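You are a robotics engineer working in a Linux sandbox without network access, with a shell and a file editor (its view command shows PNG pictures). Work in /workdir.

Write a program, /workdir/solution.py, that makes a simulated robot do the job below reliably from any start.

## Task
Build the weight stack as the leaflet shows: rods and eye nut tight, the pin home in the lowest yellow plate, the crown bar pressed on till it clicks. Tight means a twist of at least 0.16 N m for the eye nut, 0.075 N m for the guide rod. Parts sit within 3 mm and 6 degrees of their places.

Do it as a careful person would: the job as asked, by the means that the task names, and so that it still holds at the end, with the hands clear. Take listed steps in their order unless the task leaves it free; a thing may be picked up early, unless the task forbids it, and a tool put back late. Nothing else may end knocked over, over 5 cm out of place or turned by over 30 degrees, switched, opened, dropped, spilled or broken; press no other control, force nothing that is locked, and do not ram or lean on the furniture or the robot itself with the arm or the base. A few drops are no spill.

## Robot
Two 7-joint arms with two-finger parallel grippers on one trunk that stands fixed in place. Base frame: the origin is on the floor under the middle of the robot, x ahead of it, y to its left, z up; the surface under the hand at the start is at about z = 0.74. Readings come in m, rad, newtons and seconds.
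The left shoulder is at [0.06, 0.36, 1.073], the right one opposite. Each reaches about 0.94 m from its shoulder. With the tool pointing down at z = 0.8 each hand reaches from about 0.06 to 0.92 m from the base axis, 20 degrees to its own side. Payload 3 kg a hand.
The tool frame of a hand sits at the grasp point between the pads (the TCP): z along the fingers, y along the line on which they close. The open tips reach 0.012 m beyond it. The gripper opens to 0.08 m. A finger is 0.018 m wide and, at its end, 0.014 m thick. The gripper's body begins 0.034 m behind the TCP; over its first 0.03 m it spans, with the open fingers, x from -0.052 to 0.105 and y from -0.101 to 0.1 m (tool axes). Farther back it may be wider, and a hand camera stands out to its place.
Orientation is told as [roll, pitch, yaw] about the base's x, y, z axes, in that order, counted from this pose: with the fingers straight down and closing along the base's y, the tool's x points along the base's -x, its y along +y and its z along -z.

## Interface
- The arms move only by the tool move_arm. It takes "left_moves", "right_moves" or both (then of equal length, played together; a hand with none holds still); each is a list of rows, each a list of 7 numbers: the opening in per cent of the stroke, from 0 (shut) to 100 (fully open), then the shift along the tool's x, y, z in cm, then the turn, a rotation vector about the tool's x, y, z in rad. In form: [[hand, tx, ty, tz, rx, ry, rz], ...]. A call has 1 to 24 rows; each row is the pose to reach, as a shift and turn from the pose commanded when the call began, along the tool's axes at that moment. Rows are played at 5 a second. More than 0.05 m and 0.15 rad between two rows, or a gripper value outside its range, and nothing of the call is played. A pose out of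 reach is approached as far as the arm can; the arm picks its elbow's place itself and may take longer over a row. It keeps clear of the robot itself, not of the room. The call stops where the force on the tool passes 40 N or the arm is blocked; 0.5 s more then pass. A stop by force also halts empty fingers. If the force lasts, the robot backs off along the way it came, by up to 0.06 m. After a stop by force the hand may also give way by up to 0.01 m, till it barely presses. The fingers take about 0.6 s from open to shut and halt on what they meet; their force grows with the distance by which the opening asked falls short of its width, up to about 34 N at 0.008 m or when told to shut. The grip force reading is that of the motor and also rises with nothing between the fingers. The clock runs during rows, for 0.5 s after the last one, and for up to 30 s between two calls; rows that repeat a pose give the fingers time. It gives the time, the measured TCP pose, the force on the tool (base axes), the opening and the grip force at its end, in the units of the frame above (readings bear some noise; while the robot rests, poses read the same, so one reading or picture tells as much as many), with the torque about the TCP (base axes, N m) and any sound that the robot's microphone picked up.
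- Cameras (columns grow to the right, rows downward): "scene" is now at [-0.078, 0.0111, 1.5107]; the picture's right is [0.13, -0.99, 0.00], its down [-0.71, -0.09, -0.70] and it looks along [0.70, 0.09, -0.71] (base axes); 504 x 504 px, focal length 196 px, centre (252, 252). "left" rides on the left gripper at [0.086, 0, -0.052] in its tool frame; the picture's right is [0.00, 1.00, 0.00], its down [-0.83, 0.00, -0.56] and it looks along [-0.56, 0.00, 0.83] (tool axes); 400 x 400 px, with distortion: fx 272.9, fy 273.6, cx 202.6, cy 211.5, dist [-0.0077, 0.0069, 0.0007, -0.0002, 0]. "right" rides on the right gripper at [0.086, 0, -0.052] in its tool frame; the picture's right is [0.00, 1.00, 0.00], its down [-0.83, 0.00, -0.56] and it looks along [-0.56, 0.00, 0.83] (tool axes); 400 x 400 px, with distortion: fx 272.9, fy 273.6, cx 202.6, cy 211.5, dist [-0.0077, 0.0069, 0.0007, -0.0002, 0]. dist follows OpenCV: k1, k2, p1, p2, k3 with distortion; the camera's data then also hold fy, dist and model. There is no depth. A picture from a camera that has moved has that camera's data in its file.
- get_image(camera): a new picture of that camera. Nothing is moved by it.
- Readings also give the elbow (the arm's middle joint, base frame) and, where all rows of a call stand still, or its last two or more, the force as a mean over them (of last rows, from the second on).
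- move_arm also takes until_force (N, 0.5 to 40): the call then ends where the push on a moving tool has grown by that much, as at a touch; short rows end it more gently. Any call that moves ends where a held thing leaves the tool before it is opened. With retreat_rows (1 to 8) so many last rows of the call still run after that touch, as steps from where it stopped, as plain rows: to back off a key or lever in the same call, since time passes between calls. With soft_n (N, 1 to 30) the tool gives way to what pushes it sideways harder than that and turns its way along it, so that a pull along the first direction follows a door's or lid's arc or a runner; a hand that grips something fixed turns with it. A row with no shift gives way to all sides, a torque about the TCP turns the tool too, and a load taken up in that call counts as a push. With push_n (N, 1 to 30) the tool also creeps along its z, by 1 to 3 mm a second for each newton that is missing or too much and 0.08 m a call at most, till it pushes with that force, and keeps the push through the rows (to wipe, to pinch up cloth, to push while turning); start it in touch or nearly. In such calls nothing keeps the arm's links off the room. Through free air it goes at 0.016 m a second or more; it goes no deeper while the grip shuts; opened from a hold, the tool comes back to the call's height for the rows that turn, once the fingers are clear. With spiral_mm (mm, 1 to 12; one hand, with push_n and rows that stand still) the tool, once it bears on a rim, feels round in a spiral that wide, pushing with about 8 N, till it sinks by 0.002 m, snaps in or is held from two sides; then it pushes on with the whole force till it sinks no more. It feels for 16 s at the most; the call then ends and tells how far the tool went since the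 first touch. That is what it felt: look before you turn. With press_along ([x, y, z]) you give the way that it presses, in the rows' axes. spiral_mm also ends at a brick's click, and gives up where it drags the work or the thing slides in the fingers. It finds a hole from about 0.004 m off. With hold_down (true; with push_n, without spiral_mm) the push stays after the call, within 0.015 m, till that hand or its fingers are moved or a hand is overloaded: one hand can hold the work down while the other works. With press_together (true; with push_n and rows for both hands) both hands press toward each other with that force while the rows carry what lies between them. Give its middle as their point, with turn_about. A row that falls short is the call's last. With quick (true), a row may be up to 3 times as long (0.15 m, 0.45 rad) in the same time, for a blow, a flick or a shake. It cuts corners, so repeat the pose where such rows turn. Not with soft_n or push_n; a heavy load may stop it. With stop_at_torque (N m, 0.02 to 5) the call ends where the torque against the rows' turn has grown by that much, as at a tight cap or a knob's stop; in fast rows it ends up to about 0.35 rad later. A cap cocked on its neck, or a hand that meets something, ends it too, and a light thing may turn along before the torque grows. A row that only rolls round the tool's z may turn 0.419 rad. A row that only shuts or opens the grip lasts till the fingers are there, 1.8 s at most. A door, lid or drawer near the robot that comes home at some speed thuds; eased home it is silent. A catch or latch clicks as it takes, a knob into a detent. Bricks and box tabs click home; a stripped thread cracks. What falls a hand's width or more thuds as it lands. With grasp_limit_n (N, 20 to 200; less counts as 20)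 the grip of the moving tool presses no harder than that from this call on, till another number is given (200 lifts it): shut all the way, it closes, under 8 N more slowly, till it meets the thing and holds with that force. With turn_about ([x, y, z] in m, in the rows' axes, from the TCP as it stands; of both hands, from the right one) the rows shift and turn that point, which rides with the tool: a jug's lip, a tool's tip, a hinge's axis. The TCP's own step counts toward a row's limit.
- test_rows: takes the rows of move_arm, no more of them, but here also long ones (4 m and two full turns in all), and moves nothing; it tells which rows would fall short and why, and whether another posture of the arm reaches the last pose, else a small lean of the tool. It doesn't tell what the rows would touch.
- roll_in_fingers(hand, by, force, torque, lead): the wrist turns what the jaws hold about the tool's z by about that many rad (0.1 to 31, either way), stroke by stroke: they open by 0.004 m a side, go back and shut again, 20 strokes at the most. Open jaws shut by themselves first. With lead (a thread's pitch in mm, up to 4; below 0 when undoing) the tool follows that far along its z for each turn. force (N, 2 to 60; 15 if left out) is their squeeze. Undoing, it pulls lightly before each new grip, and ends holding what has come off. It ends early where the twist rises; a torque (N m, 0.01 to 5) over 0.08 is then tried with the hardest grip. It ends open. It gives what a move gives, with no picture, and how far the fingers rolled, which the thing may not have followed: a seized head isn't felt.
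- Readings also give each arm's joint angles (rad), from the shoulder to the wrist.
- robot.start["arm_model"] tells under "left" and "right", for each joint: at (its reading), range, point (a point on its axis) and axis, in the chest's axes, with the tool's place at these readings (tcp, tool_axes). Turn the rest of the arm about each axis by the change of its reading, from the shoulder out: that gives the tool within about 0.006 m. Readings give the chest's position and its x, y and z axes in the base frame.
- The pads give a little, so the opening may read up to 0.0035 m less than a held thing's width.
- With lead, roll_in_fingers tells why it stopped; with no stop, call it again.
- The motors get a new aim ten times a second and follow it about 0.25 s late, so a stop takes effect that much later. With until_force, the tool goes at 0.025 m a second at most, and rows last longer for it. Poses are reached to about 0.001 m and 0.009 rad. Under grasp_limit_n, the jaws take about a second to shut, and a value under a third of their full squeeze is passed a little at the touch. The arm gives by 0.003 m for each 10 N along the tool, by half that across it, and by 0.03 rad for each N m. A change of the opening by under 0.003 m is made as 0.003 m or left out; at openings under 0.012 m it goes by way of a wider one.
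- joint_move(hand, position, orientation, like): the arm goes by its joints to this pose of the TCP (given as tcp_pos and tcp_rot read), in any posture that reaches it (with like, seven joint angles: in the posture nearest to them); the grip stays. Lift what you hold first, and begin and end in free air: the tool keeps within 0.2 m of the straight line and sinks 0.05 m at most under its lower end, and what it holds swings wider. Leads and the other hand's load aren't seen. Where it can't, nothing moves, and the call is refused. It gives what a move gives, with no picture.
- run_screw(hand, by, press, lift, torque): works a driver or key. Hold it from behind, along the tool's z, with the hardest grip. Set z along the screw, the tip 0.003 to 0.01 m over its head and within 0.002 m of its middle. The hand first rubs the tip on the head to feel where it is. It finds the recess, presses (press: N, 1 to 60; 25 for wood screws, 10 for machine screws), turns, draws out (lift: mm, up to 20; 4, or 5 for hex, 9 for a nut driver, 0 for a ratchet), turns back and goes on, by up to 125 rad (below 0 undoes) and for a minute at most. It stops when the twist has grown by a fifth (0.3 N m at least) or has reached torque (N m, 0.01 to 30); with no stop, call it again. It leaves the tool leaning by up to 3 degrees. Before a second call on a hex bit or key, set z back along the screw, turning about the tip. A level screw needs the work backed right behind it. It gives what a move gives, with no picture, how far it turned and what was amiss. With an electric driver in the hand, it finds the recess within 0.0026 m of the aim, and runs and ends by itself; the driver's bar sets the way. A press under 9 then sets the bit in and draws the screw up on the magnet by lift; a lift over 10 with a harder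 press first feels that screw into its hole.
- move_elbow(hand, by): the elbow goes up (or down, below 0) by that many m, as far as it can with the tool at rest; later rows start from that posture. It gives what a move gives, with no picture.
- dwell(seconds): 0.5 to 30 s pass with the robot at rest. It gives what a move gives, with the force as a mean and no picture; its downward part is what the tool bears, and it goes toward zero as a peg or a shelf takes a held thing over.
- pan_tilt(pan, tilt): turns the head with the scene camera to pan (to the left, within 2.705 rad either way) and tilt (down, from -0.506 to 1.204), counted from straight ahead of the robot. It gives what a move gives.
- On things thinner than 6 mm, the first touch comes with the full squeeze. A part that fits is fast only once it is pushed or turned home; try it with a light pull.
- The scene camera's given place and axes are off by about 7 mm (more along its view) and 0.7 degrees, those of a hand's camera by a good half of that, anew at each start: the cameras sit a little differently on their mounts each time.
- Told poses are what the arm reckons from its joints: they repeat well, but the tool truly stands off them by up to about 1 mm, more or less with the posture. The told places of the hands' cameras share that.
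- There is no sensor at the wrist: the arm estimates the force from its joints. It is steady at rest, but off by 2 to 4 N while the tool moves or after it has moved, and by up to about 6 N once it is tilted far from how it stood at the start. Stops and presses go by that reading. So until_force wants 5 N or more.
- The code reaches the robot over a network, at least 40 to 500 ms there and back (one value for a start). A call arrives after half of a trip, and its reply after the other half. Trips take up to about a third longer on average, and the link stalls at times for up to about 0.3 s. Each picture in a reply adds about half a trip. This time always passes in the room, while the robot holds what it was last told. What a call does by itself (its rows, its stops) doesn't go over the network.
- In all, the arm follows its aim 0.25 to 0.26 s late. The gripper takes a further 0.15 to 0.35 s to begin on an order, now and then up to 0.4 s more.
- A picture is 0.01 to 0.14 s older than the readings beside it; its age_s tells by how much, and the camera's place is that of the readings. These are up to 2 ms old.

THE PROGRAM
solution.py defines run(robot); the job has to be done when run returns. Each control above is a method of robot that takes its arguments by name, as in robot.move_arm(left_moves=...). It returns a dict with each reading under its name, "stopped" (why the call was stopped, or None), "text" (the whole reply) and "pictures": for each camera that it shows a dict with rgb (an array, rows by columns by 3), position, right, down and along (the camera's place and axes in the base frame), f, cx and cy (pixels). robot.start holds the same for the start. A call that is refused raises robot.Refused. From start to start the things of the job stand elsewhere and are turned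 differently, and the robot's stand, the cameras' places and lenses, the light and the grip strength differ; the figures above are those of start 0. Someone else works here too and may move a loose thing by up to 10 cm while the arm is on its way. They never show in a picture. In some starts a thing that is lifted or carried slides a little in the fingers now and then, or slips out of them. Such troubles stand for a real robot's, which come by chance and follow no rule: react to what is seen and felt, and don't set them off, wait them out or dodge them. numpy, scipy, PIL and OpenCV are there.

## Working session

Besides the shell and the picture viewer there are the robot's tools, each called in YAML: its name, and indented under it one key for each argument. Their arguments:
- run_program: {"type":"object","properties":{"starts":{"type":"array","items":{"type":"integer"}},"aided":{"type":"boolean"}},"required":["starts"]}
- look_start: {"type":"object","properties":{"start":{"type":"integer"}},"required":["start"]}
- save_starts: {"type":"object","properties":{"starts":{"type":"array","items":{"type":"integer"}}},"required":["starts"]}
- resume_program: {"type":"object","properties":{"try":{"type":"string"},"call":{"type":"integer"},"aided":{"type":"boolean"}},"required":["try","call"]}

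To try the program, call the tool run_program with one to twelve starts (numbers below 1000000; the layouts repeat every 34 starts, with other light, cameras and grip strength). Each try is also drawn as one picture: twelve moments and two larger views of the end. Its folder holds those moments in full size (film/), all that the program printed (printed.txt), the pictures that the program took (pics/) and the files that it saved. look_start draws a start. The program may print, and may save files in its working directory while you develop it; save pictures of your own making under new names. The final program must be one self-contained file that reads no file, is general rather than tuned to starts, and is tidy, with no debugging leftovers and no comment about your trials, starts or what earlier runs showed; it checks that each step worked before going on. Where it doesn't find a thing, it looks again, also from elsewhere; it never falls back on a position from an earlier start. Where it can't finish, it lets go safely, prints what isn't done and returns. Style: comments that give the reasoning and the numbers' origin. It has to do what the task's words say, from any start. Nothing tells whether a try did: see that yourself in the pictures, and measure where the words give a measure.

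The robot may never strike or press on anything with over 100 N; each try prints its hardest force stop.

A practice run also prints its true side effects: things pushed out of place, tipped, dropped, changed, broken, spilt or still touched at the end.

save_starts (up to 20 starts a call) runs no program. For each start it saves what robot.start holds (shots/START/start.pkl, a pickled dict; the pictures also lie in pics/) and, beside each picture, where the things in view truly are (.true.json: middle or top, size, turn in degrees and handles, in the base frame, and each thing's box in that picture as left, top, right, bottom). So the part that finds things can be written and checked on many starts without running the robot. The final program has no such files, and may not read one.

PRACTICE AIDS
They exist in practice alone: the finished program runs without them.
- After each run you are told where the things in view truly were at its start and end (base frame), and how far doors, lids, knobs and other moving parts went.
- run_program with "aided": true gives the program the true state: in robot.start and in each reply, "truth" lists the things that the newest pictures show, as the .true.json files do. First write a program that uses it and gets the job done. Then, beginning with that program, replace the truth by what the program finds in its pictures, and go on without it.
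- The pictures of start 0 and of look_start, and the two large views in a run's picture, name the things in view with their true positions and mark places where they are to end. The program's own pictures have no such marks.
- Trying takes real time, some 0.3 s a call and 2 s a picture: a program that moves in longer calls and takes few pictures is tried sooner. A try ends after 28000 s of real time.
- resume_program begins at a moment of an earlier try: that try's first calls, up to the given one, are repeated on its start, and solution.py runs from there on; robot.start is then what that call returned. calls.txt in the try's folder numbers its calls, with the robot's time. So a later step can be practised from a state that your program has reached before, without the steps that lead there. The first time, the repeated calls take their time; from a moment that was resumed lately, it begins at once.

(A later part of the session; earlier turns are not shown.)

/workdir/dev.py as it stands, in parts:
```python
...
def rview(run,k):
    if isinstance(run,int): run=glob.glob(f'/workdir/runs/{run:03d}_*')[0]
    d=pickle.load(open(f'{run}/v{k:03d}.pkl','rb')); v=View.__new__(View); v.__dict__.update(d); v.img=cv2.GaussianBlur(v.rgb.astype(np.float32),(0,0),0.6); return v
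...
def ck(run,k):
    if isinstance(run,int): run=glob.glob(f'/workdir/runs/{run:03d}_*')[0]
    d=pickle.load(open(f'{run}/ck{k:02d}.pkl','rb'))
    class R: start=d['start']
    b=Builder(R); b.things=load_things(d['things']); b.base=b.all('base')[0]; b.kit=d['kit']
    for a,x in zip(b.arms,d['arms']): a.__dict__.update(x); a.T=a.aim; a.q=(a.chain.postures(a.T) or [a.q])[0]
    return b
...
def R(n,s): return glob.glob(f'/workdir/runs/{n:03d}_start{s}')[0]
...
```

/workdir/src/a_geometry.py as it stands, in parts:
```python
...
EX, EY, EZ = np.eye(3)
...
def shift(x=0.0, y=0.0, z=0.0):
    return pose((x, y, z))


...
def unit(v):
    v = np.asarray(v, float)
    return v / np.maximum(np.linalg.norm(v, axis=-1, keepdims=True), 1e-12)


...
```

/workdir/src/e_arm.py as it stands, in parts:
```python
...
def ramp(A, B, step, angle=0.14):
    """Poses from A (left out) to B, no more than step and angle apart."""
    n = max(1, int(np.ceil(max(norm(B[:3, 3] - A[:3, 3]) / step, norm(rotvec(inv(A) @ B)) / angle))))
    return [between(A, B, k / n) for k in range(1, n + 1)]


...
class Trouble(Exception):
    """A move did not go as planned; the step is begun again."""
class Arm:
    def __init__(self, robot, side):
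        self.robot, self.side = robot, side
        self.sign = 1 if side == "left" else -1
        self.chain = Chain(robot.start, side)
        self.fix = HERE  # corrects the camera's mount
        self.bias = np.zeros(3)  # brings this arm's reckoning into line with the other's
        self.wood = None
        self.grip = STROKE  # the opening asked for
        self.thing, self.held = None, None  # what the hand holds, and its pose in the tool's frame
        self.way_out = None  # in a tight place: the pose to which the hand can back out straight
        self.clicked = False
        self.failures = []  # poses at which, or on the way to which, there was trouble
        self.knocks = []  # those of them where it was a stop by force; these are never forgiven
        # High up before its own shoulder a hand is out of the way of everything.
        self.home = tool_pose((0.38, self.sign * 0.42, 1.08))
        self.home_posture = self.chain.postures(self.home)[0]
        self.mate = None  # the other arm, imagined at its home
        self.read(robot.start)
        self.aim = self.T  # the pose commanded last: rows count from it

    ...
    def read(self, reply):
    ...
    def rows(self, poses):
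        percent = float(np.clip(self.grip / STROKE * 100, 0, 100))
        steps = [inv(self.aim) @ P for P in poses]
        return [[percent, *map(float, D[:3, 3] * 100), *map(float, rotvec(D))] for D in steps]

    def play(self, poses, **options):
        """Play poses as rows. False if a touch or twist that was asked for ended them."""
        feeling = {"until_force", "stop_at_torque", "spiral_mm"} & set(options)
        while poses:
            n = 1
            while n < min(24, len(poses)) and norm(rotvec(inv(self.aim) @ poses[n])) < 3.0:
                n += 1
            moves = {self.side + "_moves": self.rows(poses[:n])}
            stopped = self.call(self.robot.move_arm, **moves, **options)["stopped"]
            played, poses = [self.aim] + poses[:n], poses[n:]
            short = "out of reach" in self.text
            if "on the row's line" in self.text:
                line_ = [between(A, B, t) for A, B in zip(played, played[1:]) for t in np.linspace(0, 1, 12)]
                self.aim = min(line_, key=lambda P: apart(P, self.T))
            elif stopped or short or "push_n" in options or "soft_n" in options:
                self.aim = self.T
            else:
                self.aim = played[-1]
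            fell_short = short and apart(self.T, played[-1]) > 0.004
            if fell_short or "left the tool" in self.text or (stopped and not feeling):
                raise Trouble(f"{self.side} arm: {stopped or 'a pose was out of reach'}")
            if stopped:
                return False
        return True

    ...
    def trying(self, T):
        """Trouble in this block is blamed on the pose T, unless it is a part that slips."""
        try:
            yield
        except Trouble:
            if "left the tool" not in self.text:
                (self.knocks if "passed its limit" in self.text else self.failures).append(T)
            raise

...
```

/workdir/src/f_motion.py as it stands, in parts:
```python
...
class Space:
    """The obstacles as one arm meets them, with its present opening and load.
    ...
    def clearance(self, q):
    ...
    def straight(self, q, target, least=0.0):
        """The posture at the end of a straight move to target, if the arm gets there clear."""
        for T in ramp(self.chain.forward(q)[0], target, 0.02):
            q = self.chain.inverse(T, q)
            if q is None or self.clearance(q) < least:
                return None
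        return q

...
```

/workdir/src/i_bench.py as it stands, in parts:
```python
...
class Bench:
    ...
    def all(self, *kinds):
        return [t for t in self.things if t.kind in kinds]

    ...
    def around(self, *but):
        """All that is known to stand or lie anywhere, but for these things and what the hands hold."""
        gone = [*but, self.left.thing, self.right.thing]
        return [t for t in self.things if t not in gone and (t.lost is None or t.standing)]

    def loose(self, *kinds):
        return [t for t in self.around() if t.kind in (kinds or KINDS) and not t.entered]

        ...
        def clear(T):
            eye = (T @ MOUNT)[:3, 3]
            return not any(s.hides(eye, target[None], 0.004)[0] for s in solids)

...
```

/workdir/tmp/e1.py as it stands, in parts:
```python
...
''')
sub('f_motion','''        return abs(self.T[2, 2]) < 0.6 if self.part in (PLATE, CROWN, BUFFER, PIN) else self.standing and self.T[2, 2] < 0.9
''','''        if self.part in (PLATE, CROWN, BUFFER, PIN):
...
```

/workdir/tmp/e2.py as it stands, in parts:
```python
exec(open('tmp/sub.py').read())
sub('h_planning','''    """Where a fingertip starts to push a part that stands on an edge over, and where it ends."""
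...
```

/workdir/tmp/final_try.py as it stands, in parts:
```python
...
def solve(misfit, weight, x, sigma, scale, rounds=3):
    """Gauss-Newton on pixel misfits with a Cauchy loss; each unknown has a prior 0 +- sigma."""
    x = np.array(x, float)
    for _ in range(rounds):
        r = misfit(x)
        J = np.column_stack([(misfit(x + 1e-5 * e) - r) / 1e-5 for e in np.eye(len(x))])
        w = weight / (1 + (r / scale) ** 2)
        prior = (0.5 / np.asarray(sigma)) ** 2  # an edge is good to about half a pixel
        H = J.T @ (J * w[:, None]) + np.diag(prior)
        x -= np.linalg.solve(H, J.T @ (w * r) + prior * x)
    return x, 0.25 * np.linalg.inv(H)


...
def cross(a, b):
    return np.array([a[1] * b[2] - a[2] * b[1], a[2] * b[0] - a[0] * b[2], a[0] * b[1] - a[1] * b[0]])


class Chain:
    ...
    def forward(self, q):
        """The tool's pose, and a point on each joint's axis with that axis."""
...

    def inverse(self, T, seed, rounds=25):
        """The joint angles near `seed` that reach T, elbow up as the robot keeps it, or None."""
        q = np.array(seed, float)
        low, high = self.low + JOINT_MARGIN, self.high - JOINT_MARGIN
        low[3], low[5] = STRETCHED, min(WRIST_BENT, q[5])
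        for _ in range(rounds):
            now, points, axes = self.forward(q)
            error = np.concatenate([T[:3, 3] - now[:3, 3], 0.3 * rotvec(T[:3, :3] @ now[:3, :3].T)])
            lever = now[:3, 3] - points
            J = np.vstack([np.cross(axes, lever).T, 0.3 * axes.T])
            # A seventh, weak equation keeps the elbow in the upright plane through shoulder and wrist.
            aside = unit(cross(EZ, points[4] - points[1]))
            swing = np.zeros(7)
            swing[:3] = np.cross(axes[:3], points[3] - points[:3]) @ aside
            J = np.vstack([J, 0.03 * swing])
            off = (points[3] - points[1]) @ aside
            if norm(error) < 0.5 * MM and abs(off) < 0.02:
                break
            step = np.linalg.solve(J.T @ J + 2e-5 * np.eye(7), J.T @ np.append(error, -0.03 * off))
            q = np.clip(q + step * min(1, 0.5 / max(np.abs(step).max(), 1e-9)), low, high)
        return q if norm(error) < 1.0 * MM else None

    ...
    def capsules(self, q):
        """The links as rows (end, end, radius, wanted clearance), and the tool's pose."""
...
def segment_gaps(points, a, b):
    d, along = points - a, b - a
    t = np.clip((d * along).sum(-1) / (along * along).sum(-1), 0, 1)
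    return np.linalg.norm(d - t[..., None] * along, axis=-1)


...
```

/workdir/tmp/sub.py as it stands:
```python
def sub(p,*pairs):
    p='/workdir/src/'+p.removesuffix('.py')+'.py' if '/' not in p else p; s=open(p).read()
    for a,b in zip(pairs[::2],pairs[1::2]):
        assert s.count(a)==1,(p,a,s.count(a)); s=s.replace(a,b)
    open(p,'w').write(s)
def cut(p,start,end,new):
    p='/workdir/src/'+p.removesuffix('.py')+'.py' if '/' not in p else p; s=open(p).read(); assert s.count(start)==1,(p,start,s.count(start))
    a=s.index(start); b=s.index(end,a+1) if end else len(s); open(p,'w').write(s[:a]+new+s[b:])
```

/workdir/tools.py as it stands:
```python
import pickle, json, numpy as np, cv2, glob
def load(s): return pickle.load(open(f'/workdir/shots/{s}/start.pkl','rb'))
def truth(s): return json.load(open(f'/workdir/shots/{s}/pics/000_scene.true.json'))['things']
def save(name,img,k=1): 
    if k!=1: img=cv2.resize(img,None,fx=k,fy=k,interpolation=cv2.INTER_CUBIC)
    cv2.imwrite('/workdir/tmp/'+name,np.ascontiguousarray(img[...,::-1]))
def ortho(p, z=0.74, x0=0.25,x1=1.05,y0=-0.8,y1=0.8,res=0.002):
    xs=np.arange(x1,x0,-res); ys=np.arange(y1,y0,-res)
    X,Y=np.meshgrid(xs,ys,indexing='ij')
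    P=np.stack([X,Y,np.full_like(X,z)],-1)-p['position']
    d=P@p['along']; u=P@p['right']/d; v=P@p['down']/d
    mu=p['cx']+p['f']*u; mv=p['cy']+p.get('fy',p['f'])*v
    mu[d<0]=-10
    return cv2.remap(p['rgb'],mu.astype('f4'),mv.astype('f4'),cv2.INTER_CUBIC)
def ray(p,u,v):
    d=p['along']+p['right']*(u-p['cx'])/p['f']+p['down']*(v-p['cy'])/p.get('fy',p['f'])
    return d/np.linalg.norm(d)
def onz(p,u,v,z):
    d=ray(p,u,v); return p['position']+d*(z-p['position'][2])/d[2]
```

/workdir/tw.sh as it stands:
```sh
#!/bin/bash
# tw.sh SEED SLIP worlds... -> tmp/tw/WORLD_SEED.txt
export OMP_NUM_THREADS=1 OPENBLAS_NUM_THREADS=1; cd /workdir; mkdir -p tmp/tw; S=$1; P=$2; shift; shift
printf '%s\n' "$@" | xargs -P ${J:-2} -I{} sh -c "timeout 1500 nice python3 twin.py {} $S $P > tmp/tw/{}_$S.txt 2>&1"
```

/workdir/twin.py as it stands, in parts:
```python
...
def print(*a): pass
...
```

```bash
cd /workdir; grep -v "fallen?\|swung\|anchor\|regard\|sides" runs/045_start44/log.txt | cut -c1-190 | head -40; cat > tmp/x1.py <<'E'
exec(open('/workdir/dev.py').read())
b=ck(R(43,93),20); a=b.right
q=np.array([-0.101, 1.511, 0.632, 0.754, -0.737, 0.429, -3.168])
caps,T=a.chain.capsules(q); print(T[:3,3])
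P=b.all('stand')[0].points()
print([(segment_gaps(P[:,:3],c[:3],c[3:6])-P[:,3]).min()-c[6] for c in caps])
now,points,axes=a.chain.forward(q)
aside = unit(cross(EZ, points[4] - points[1])); print('off',(points[3] - points[1]) @ aside)
q2=a.chain.inverse(shift(z=.02)@T,q); print(q2)
now,points,axes=a.chain.forward(q2)
aside = unit(cross(EZ, points[4] - points[1])); print('off',(points[3] - points[1]) @ aside)
E
python3 tmp/x1.py
```

```text
[549 0s v-1] head [ 0.502 -0.176  0.8  ]
[549 0s v-1] --- step 7 red
[551 1567s v-1] topple red right [ 0.719 -0.14   0.754] [-0.0378  0.0041  0.    ] 0 [ 0.  0. -1.]
[560 1584s v2] found red 0.9935 [ 0.708 -0.138  0.746] [0. 0. 1.]
[563 1589s v3] confirm red 0.9854 [-0.02   0.479  0.   ]
[563 1589s v3]    last 0.9854 137
[570 1599s v3]    !! move_arm stopped in row 3 (right hand): the held thing left the tool; the commanded pose is now the measured one
[570 1599s v3] TROUBLE red right arm: stopped in row 3 (right hand): the held thing left the tool; the commanded pose is now the measured one
[581 1620s v6] found red 0.9873 [ 0.711 -0.139  0.746] [0. 0. 1.]
[587 1636s v8] follow base 0.801 [-0.1616 -0.2234  0.    ] -0.0004175 2
[590 1643s v9] confirm red 0.9781 [-0.091  0.862  0.   ]
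[590 1643s v9]    last 0.9781 137
[613 1681s v12] helper grip 0.036 44.4 [ 5.  -1.3 -0.2]
[617 1692s v12] lowered 0.003575 [ 5.5 -3.1  1.3]
[620 1696s v13] locate red 1 64 [-0.041 -0.132 -0.357] [0.0008 0.0002 0.0019] [0.2687 0.0573 0.2613] 1
[622 1697s v13] === checkpoint 10 call 622 cpu 4 q3 0.016 0.559
[622 1697s v13] --- step 8 yellow
[628 1720s v14] confirm yellow 0.9927 [ 0.06  -1.041  0.   ]
[628 1720s v14]    last 1 137
[633 1731s v14]    !! move_arm heard: thud | stopped in row 18 (left hand): the held thing left the tool; the commanded pose is now the measured one
[633 1731s v14] TROUBLE yellow left arm: stopped in row 18 (left hand): the held thing left the tool; the commanded pose is now the measured one
[643 1749s v17] found yellow 0.9894 [ 0.462 -0.08   0.746] [0. 0. 1.]
[649 1767s v19] follow base 0.835 [ 0.073 -0.309  0.   ] -0.0004292 2
[653 1778s v20] confirm yellow 1 [-0.398  0.799  0.   ]
[653 1778s v20]    last 1 137
[676 1819s v23] helper grip 0.036 45.1 [ 3.   0.2 -1.3]
[680 1828s v23] lowered 0.003297 [ 2.8  1.6 -0.6]
[683 1831s v24] locate yellow 1 63 [-0.033 -0.527  0.148] [ 0.0033  0.0039 -0.    ] [0.291 0.06  0.356] 1
[685 1833s v24] === checkpoint 11 call 685 cpu 7 q3 0.326 0.335
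[ 0.9152 -0.1869  0.7629]
[np.float64(0.36062377539041524), np.float64(0.21821808759526568), np.float64(0.11156523501380469), np.float64(0.07851420396578634), np.float64(0.001104288754141293), np.float64(0.02833401254248577), np.float64(0.11921641035367692)]
off -0.031216528148803598
[ 0.051   1.3483  0.2621  0.8798 -0.1462  0.3431 -3.3857]
off -0.019023653858089427
```

```bash
cd /workdir; grep -c "leant" runs/0{38,39,40,43}_start*/log.txt | grep -v ":0"; python3 - <<'E'
exec(open('tmp/sub.py').read())
sub('d_kinematics','''    def inverse(self, T, seed, rounds=25):
        """The joint angles near `seed` that reach T, elbow up as the robot keeps it, or None."""
''','''    def swing(self, points):
        """How far the elbow stands out of the upright plane through shoulder and wrist, and that plane's normal."""
        aside = unit(cross(EZ, points[4] - points[1]))
        return (points[3] - points[1]) @ aside, aside

    def inverse(self, T, seed, swung=0.0):
        """The joint angles near `seed` that reach T, or None. The robot tends to keep its elbow up, at no swing."""
''','''        for _ in range(rounds):
            now, points, axes''','''        for _ in range(25):
            now, points, axes''','''            # A seventh, weak equation keeps the elbow in the upright plane through shoulder and wrist.
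            aside = unit(cross(EZ, points[4] - points[1]))
            swing = np.zeros(7)
            swing[:3] = np.cross(axes[:3], points[3] - points[:3]) @ aside
            J = np.vstack([J, 0.03 * swing])
            off = (points[3] - points[1]) @ aside
''','''            # A seventh, weak equation holds the elbow's swing.
            swing, aside = self.swing(points)
            J = np.vstack([J, 0.03 * np.append(np.cross(axes[:3], points[3] - points[:3]) @ aside, np.zeros(4))])
            off = swing - swung
''')
sub('f_motion','''        """The posture at the end of a straight move to target, if the arm gets there clear."""
        for T in ramp(self.chain.forward(q)[0], target, 0.02):
            q = self.chain.inverse(T, q)
''','''        """The posture at the end of a short straight move to target, if the arm gets there clear.

        The elbow keeps the swing that it has: with the arm stretched, 30 mm of that turn the wrist by 50 degrees.
        """
        start, points, _ = self.chain.forward(q)
        for T in ramp(start, target, 0.02):
            q = self.chain.inverse(T, q, self.chain.swing(points)[0])
''')
sub('e_arm','''            moves = {self.side + "_moves": self.rows(poses[:n])}
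''','''            moves, leant = {self.side + "_moves": self.rows(poses[:n])}, "leant on" in self.text
''','''                raise Trouble(f"{self.side} arm: {stopped or 'a pose was out of reach'}")
''','''                raise Trouble(f"{self.side} arm: {stopped or 'a pose was out of reach'}")
            if "leant on" in self.text and not leant:  # told once, so that the arm can back out
                raise Trouble(f"{self.side} arm: a link leans on something")
''','''                (self.knocks if "passed its limit" in self.text else self.failures).append(T)
''','''                knocked = "passed its limit" in self.text or "leant on" in self.text
                (self.knocks if knocked else self.failures).append(T)
''','''# those of them where it was a stop by force; these are never forgiven''','''# those of them where it met something hard; these are never forgiven''')
E
grep -n "inverse(" src/*.py twin.py dev.py | grep -v "def " | cut -c1-150; cat >> tmp/x1.py <<'E'
sp=Space(a,b.around(b.loose('buffer')[0]),.08)
up=a.chain.inverse(shift(z=.04)@T,q,a.chain.swing(a.chain.forward(q)[1])[0]); print(up, sp.clearance(up), sp.straight(up,T,-.002))
E
python3 tmp/x1.py | tail -1
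```

```text
runs/043_start93/log.txt:3
src/d_kinematics.py:74:        found = [self.inverse(T, seed) for seed in self.seeds(T, twists)] if self.stretch(T) < 1 else []
src/f_motion.py:121:            q = self.chain.inverse(T, q, self.chain.swing(points)[0])
src/f_motion.py:145:            up = self.chain.inverse(pose((z - T[2, 3]) * EZ + drawn * inward) @ T, q)
src/h_planning.py:216:                there = space.chain.inverse(tool, q) if possible else None
src/l_steps.py:158:            q = helper.chain.inverse(shift(z=-drop - 0.003) @ G, q)
twin.py:41:        q=s.chain.inverse(T,s.q)
twin.py:43:            globals().update(STRETCHED=.47,JOINT_MARGIN=.03); q=s.chain.inverse(T,s.q); globals().update(STRETCHED=.56,JOINT_MARGIN=.08)
dev.py:67:                q=a.chain.inverse(T,a.q)
[-0.1376  1.3843  0.6103  0.8941 -0.7272  0.4244 -3.1235] 0.001 None
```

```bash
cd /workdir; cat > tmp/ends.py <<'E'
import sys,glob,cv2,numpy as np,re
ims=[]
for s in sys.argv[2:]:
    d=f'/workdir/runs/{int(sys.argv[1]):03d}_start{s}'
    f=max((f for f in glob.glob(d+'/pics/*.png') if 'scene' not in f),key=lambda f:int(f.split('/')[-1].split('_')[0]))
    gi=[l.split()[0] for l in open(d+'/calls.txt') if 'get_image' in l][-1]
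    g=glob.glob(d+f'/pics/{int(gi):03d}_*.png'); f=g[0] if g else f
    im=cv2.imread(f)[::-1,::-1].copy()[40:360,40:360]; cv2.putText(im:=np.ascontiguousarray(im),s,(3,18),0,.7,(0,0,255),2); ims.append(im)
while len(ims)%4: ims.append(ims[0]*0)
cv2.imwrite('/workdir/tmp/a.png',np.vstack([np.hstack(ims[i:i+4]) for i in range(0,len(ims),4)]))
E
python3 tmp/ends.py 43 45 48 83 93 34 36 38 40 41 42 47; for s in 45 48 83 93 34 36 38 40 41 42 47; do echo $s $(grep -c "rose to the torque" runs/043_start$s/log.txt) $(grep -c "snap" runs/043_start$s/log.txt) $(grep "locate crown\|locate nut" runs/043_start$s/log.txt | cut -d' ' -f4-12 | tail -2); done
```

```text
45 4 1 locate nut 0.6429 56 [ 0.371 -0.293 -0.67 ] locate crown 0.9375 128 [0.205 0.021 0.831] [ 0.012
48 4 1 locate nut 0.6429 56 [ 0.2257 -0.0965 0.0084] locate crown 0.8047 128 [-0.06 0.294
83 4 1 locate nut 0.8571 56 [ 0.618 -0.261 -1.169] [-0. locate crown 0.8984 128 [-0.266 0.135 1.241]
93 4 1 locate nut 0.8393 56 [ 0.117 -0.569 -1.143] [0.0087 locate crown 0.9141 128 [ 0.586 -0.214 1.017]
34 4 1 locate nut 0.7857 56 [ 0.156 -0.184 -0.463] [-0.0018 locate crown 0.8984 128 [ 0.045 0.275 -0.317]
36 4 1 locate nut 0.8214 56 [-0.395 -0.158 -0.853] [ 0. locate crown 0.8438 128 [-0.36 0.152
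38 4 1 locate nut 0.6607 56 [ 0.334 -0.127 -0.367] [-0.001 locate crown 0.8906 128 [-0.071 0.205 -1.263] [-0.0113
40 4 1 locate nut 0.8519 54 [ 0.6 0. locate crown 0.9141 128 [ 0.47 0.23
41 4 1 locate nut 0.8036 56 [-0.049 -0.649 -0.432] [ 0. locate crown 0.8561 139 [-0.27 0.175
42 4 1 locate nut 0.75 56 [-0.338 -1.284 -0.657] [ 0.0016 locate crown 0.9219 128 [-0.272 0.076 1.07
47 4 1 locate nut 0.9273 55 [ 0.199 -0.267 -1.43 ] locate crown 0.8672 128 [ 0.519 0.039 -1.089]
```

View /workdir/tmp/a.png

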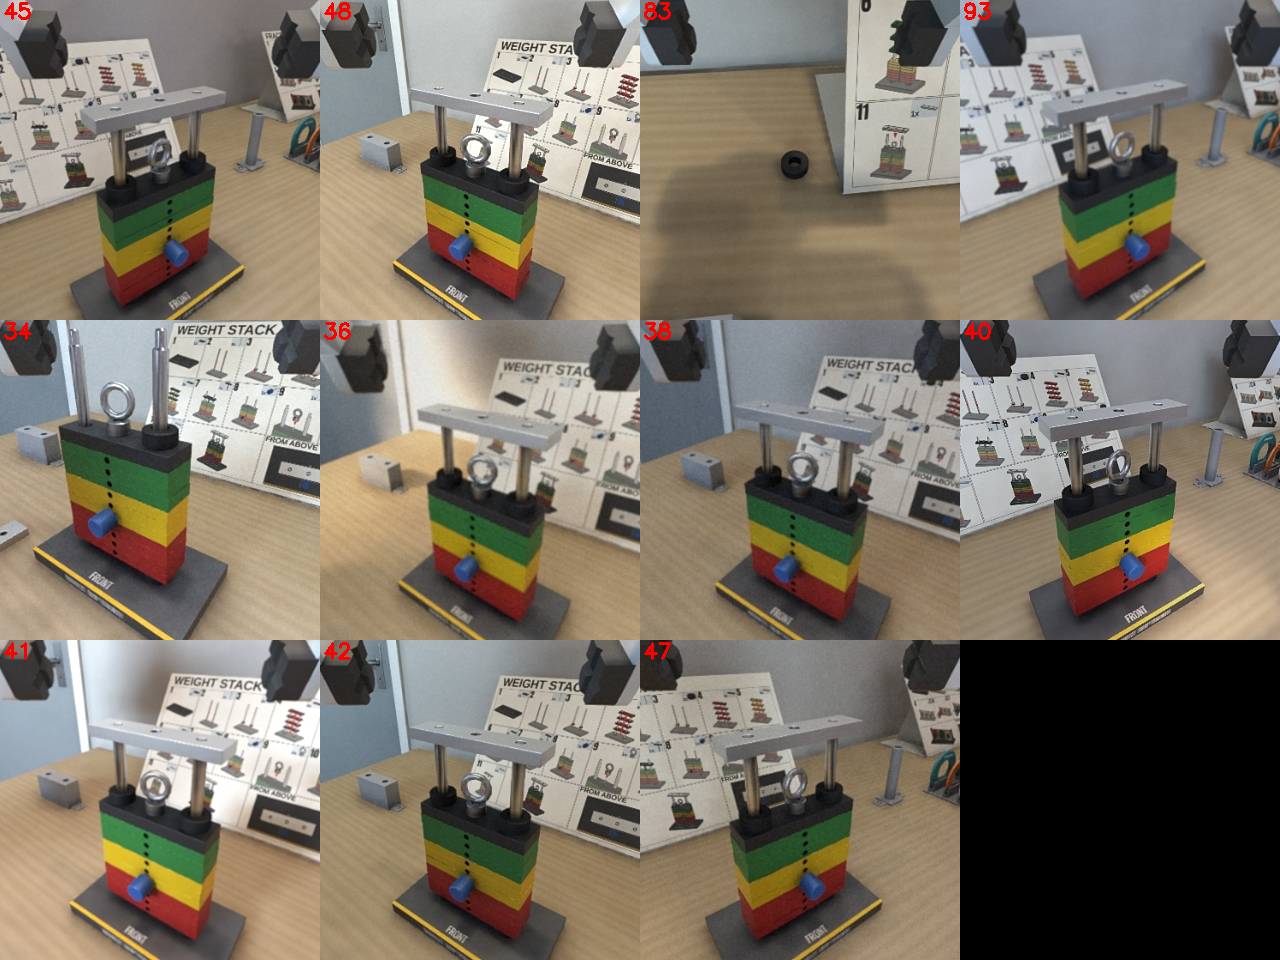

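```bash
cd /workdir; for s in 83 34 45; do d=runs/043_start$s; echo $s $(ls $d/pics/*.png | wc -l) $(ls $d/pics | sort -n | tail -2) $(grep -c get_image $d/calls.txt) $(grep get_image $d/calls.txt | tail -1) $(wc -l < $d/calls.txt); done; python3 - <<'E'
exec(open('/workdir/dev.py').read())
ims=[]
for s in (83,34):
    r=R(43,s); n=len(glob.glob(r+'/v*.pkl')); ims.append(np.ascontiguousarray(rview(r,n-1).rgb[::-1,::-1]))
save('a.png',np.hstack(ims))
E
(BIG=.8 nohup ./tw.sh 3 .08 38_21 38_30 37_20 38_6 38_0 38_2 38_4 38_7 38_8 38_10 38_13 38_22 38_31 37_11 37_14 37_15 37_16 37_18 37_19 37_23 37_25 37_26 37_27 37_28 39_1 39_3 39_5 39_9 39_12 39_17 39_24 39_29 39_32 39_33 > tmp/tw.log 2>&1 &)
```

```text
83 230 1356_right.json 1356_right.png 227 1288 2772.6 s get_image 1293
34 162 1157_left.json 1157_left.png 159 1092 2482.2 s get_image 1098
45 171 1240_left.json 1240_left.png 168 1171 2598.0 s get_image 1176
```

View /workdir/tmp/a.png

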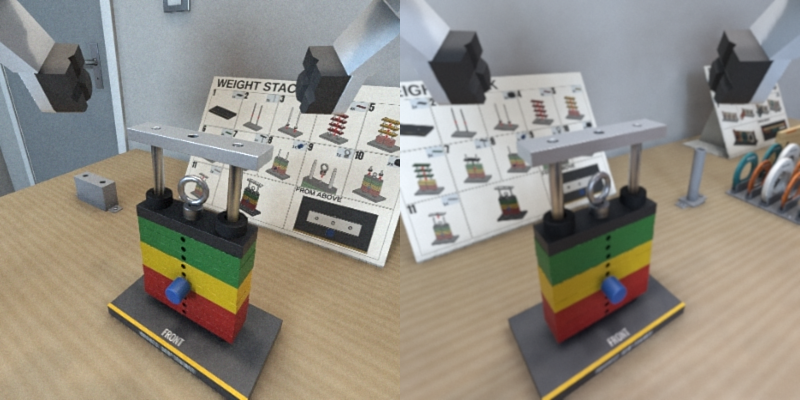

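```bash
cd /workdir; sed -i '/gi=\[/d;/g=glob/d' tmp/ends.py; sleep 570
```

```text
(no output)
```

```bash
cd /workdir; for i in $(seq 56); do pgrep -f tw.sh >/dev/null || break; sleep 10; done; grep -h RESULT tmp/tw/*_3.txt | grep -c OK; grep -h RESULT tmp/tw/*_3.txt | grep -v OK | cut -c1-100; grep -L RESULT tmp/tw/*_3.txt; grep -c HIT tmp/tw/*_3.txt | grep -v ':0'
```

```text
28
RESULT 37_14 seed 3: FAIL step 1 Hopeless('no rod can be reached') cpu 21 {'calls': 207, 'looks': 58
RESULT 37_26 seed 3: FAIL step 1 Hopeless('no rod can be reached') cpu 13 {'calls': 167, 'looks': 46
RESULT 38_30 seed 3: FAIL step 14 Hopeless('no head can be reached') cpu 36 {'calls': 582, 'looks': 
RESULT 39_17 seed 3: FAIL step 1 Hopeless('no rod can be reached') cpu 8 {'calls': 93, 'looks': 29, 
RESULT 39_24 seed 3: FAIL step 1 Hopeless('no rod can be reached') cpu 17 {'calls': 204, 'looks': 59
RESULT 39_5 seed 3: FAIL step 1 Hopeless('the rod could not be put in its place') cpu 67 {'calls': 1
tmp/tw/37_14_3.txt:1
tmp/tw/37_19_3.txt:1
tmp/tw/37_23_3.txt:1
tmp/tw/37_26_3.txt:1
tmp/tw/37_27_3.txt:1
tmp/tw/37_28_3.txt:1
tmp/tw/38_10_3.txt:1
tmp/tw/38_31_3.txt:1
tmp/tw/39_12_3.txt:1
tmp/tw/39_24_3.txt:1
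tmp/tw/39_33_3.txt:1
```

```bash
cd /workdir; grep HIT tmp/tw/*_3.txt | cut -c1-200; for w in 37_14 37_26 39_17 39_24 39_5; do echo == $w; grep -i "slip\|drop\|TROUBLE" tmp/tw/${w}_3.txt | head -4 | cut -c1-200; done; grep -n "def slip" -A32 twin.py | cut -c1-220
```

```text
tmp/tw/37_14_3.txt:  [17] HIT too few views 0
tmp/tw/37_19_3.txt:  [9] HIT too few views 0
tmp/tw/37_23_3.txt:  [6] HIT too few views 1
tmp/tw/37_26_3.txt:  [9] HIT too few views 0
tmp/tw/37_27_3.txt:  [6] HIT too few views 0
tmp/tw/37_28_3.txt:  [13] HIT too few views 0
tmp/tw/38_10_3.txt:  [6] HIT too few views 0
tmp/tw/38_31_3.txt:  [11] HIT too few views 0
tmp/tw/39_12_3.txt:  [9] HIT too few views 0
tmp/tw/39_24_3.txt:  [15] HIT too few views 0
tmp/tw/39_33_3.txt:  [6] HIT too few views 1
== 37_14
  [16] SLIP rod [0.818 0.341 0.746] 1.396 0.000
  [16] TROUBLE rod left the tool
  [17] SLIP rod [0.672 0.705 0.746] 2.198 0.000
  [17] TROUBLE rod left the tool
== 37_26
  [8] SLIP rod [0.817 0.391 0.746] 1.396 0.000
  [8] TROUBLE rod left the tool
  [9] SLIP rod [0.707 0.6   0.746] 1.625 0.000
  [9] TROUBLE rod left the tool
== 39_17
  [5] SLIP rod [0.769 0.346 0.746] 1.396 0.000
  [5] TROUBLE rod left the tool
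== 39_24
  [13] SLIP rod [0.868 0.292 0.746] 1.396 0.000
  [13] TROUBLE rod left the tool
  [14] SLIP rod [0.723 0.656 0.746] 2.198 0.000
  [14] TROUBLE rod left the tool
== 39_5
  [5] SLIP rod [0.444 0.259 0.746] -1.767 0.000
  [5] TROUBLE rod left the tool
  [8] SLIP rod [0.584 0.267 0.746] -1.849 0.000
  [8] TROUBLE rod left the tool
```

```bash
cd /workdir; cat runs/0{38,39,40,43}_start*/log.txt | grep "TROUBLE.*left the tool" | awk '{print $5}' | sort | uniq -c; for f in runs/0{38,39,40,43}_start*/log.txt; do grep -q "TROUBLE \(rod\|head\).*left the tool" $f && { echo $f $(tail -3 $f | grep -o "Hopeless.*\|checkpoint 22"); grep -A60 "TROUBLE \(rod\|head\).*left the tool" $f | grep "TROUBLE \(rod\|head\)\|found rod\|found head\|still stands" | cut -c1-110; }; done; sed -n '/left the tool/,+0p' twin.py | head; grep -n -i "slip" twin.py | cut -c1-260
```

```text
      6 buffer
      1 crown
     11 green
      2 head
      3 left
     10 nut
     15 red
      9 right
      4 rod
      5 yellow
runs/038_start30/log.txt Hopeless(f"the {kind} could not be put in its place") Hopeless: the red could not be put in its place
[226 542s v48] TROUBLE rod left arm: stopped in row 4 (left hand): the held thing left the tool; the commanded
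[235 556s v50] still stands rod 0.7941
runs/039_start32/log.txt checkpoint 22
[275 661s v62] TROUBLE rod left arm: stopped in row 4 (left hand): the held thing left the tool; the commanded
[284 675s v64] still stands rod 0.8958
runs/040_start61/log.txt Hopeless(f"no {kind} can be " + ("reached" if self.loose(kind) else "found")) Hopeless: no buffer can be reached
[772 1781s v128] TROUBLE head right arm: stopped in row 6 (right hand): the held thing left the tool; the comm
[781 1796s v130] still stands head 0.9094
runs/040_start62/log.txt checkpoint 22
[185 334s v49] TROUBLE rod left arm: stopped in row 19 (left hand): the held thing left the tool; the commande
[202 365s v55] still stands rod 0.25
[208 377s v58] found rod 0.6185 [ 0.604 -0.007  0.762] [-1.    -0.     0.029]
[231 426s v68] found rod 0.5041 [0.604 0.013 0.762] [-1.     0.     0.001]
runs/043_start40/log.txt checkpoint 22
[222 600s v49] TROUBLE rod left arm: stopped in row 15 (left hand): the held thing left the tool; the commande
[230 614s v51] still stands rod 0.1875
[236 627s v54] found rod 0.6119 [0.658 0.237 0.763] [-1.     0.     0.017]
[871 2158s v148] TROUBLE head right arm: stopped in row 5 (right hand): the held thing left the tool; the comm
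[880 2176s v150] still stands head 0.9333
            if s.doom<0: s.doom=None; drop(s); s.opening=0.; s.text='left the tool'; raise Trouble('left the tool')
1:"""python3 twin.py WORLD SEED SLIP -> plans a whole build without the robot"""
4:world,seed,SLIP=sys.argv[1],int(sys.argv[2]),float(sys.argv[3]); VERB=len(sys.argv)>4
5:import os; BIG=float(os.environ.get('BIG',SLIP))
9:    if a[0] in('TROUBLE','put aside','drag','SLIP','HIT','back off','void','pass','slide pin','topple','resurvey') or VERB: sys.stdout.write(f'  [{time.process_time():.0f}] {s[:200]}\n'); sys.stdout.flush()
32:    t.true=T; LOG('SLIP',t.kind,T[:3,3],yaw_of(T),T[2,2])
56:    s.doom=int(rng.integers(3,14)) if traceback.extract_stack()[-2].name=='pick' and rng.random()<(BIG if t.part in(ROD,HEAD) and t.standing else SLIP) else None
```

```bash
cd /workdir; python3 final.py; python3 -m py_compile solution.py; grep -n "open(\|pickle\|LOG\|import " solution.py; cp solution.py tmp/final_A.py; grep -n -i "start [0-9]\|run [0-9]\|trial\|earlier\|debug\|todo" solution.py | head
```

```text
lines 3036 longest 120 over 120: 0
13:import contextlib
14:import copy
15:import functools
16:import heapq
17:import itertools
19:import cv2
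20:import numpy as np
21:from scipy.spatial.transform import Rotation
1374:    trials = []
1379:        trials.append((scores.max(), pose(steps[scores.argmax()]) @ T @ inv(rest), rest))
1381:    for _, T, rest in sorted(trials, key=lambda t: -t[0])[:6]:
1442:    model, trials = Thing(kind.name, kind.part, HERE), []
1459:        trials += sorted(own, key=lambda t: -t[0])[:5]
1462:    for score, T in trials:
```

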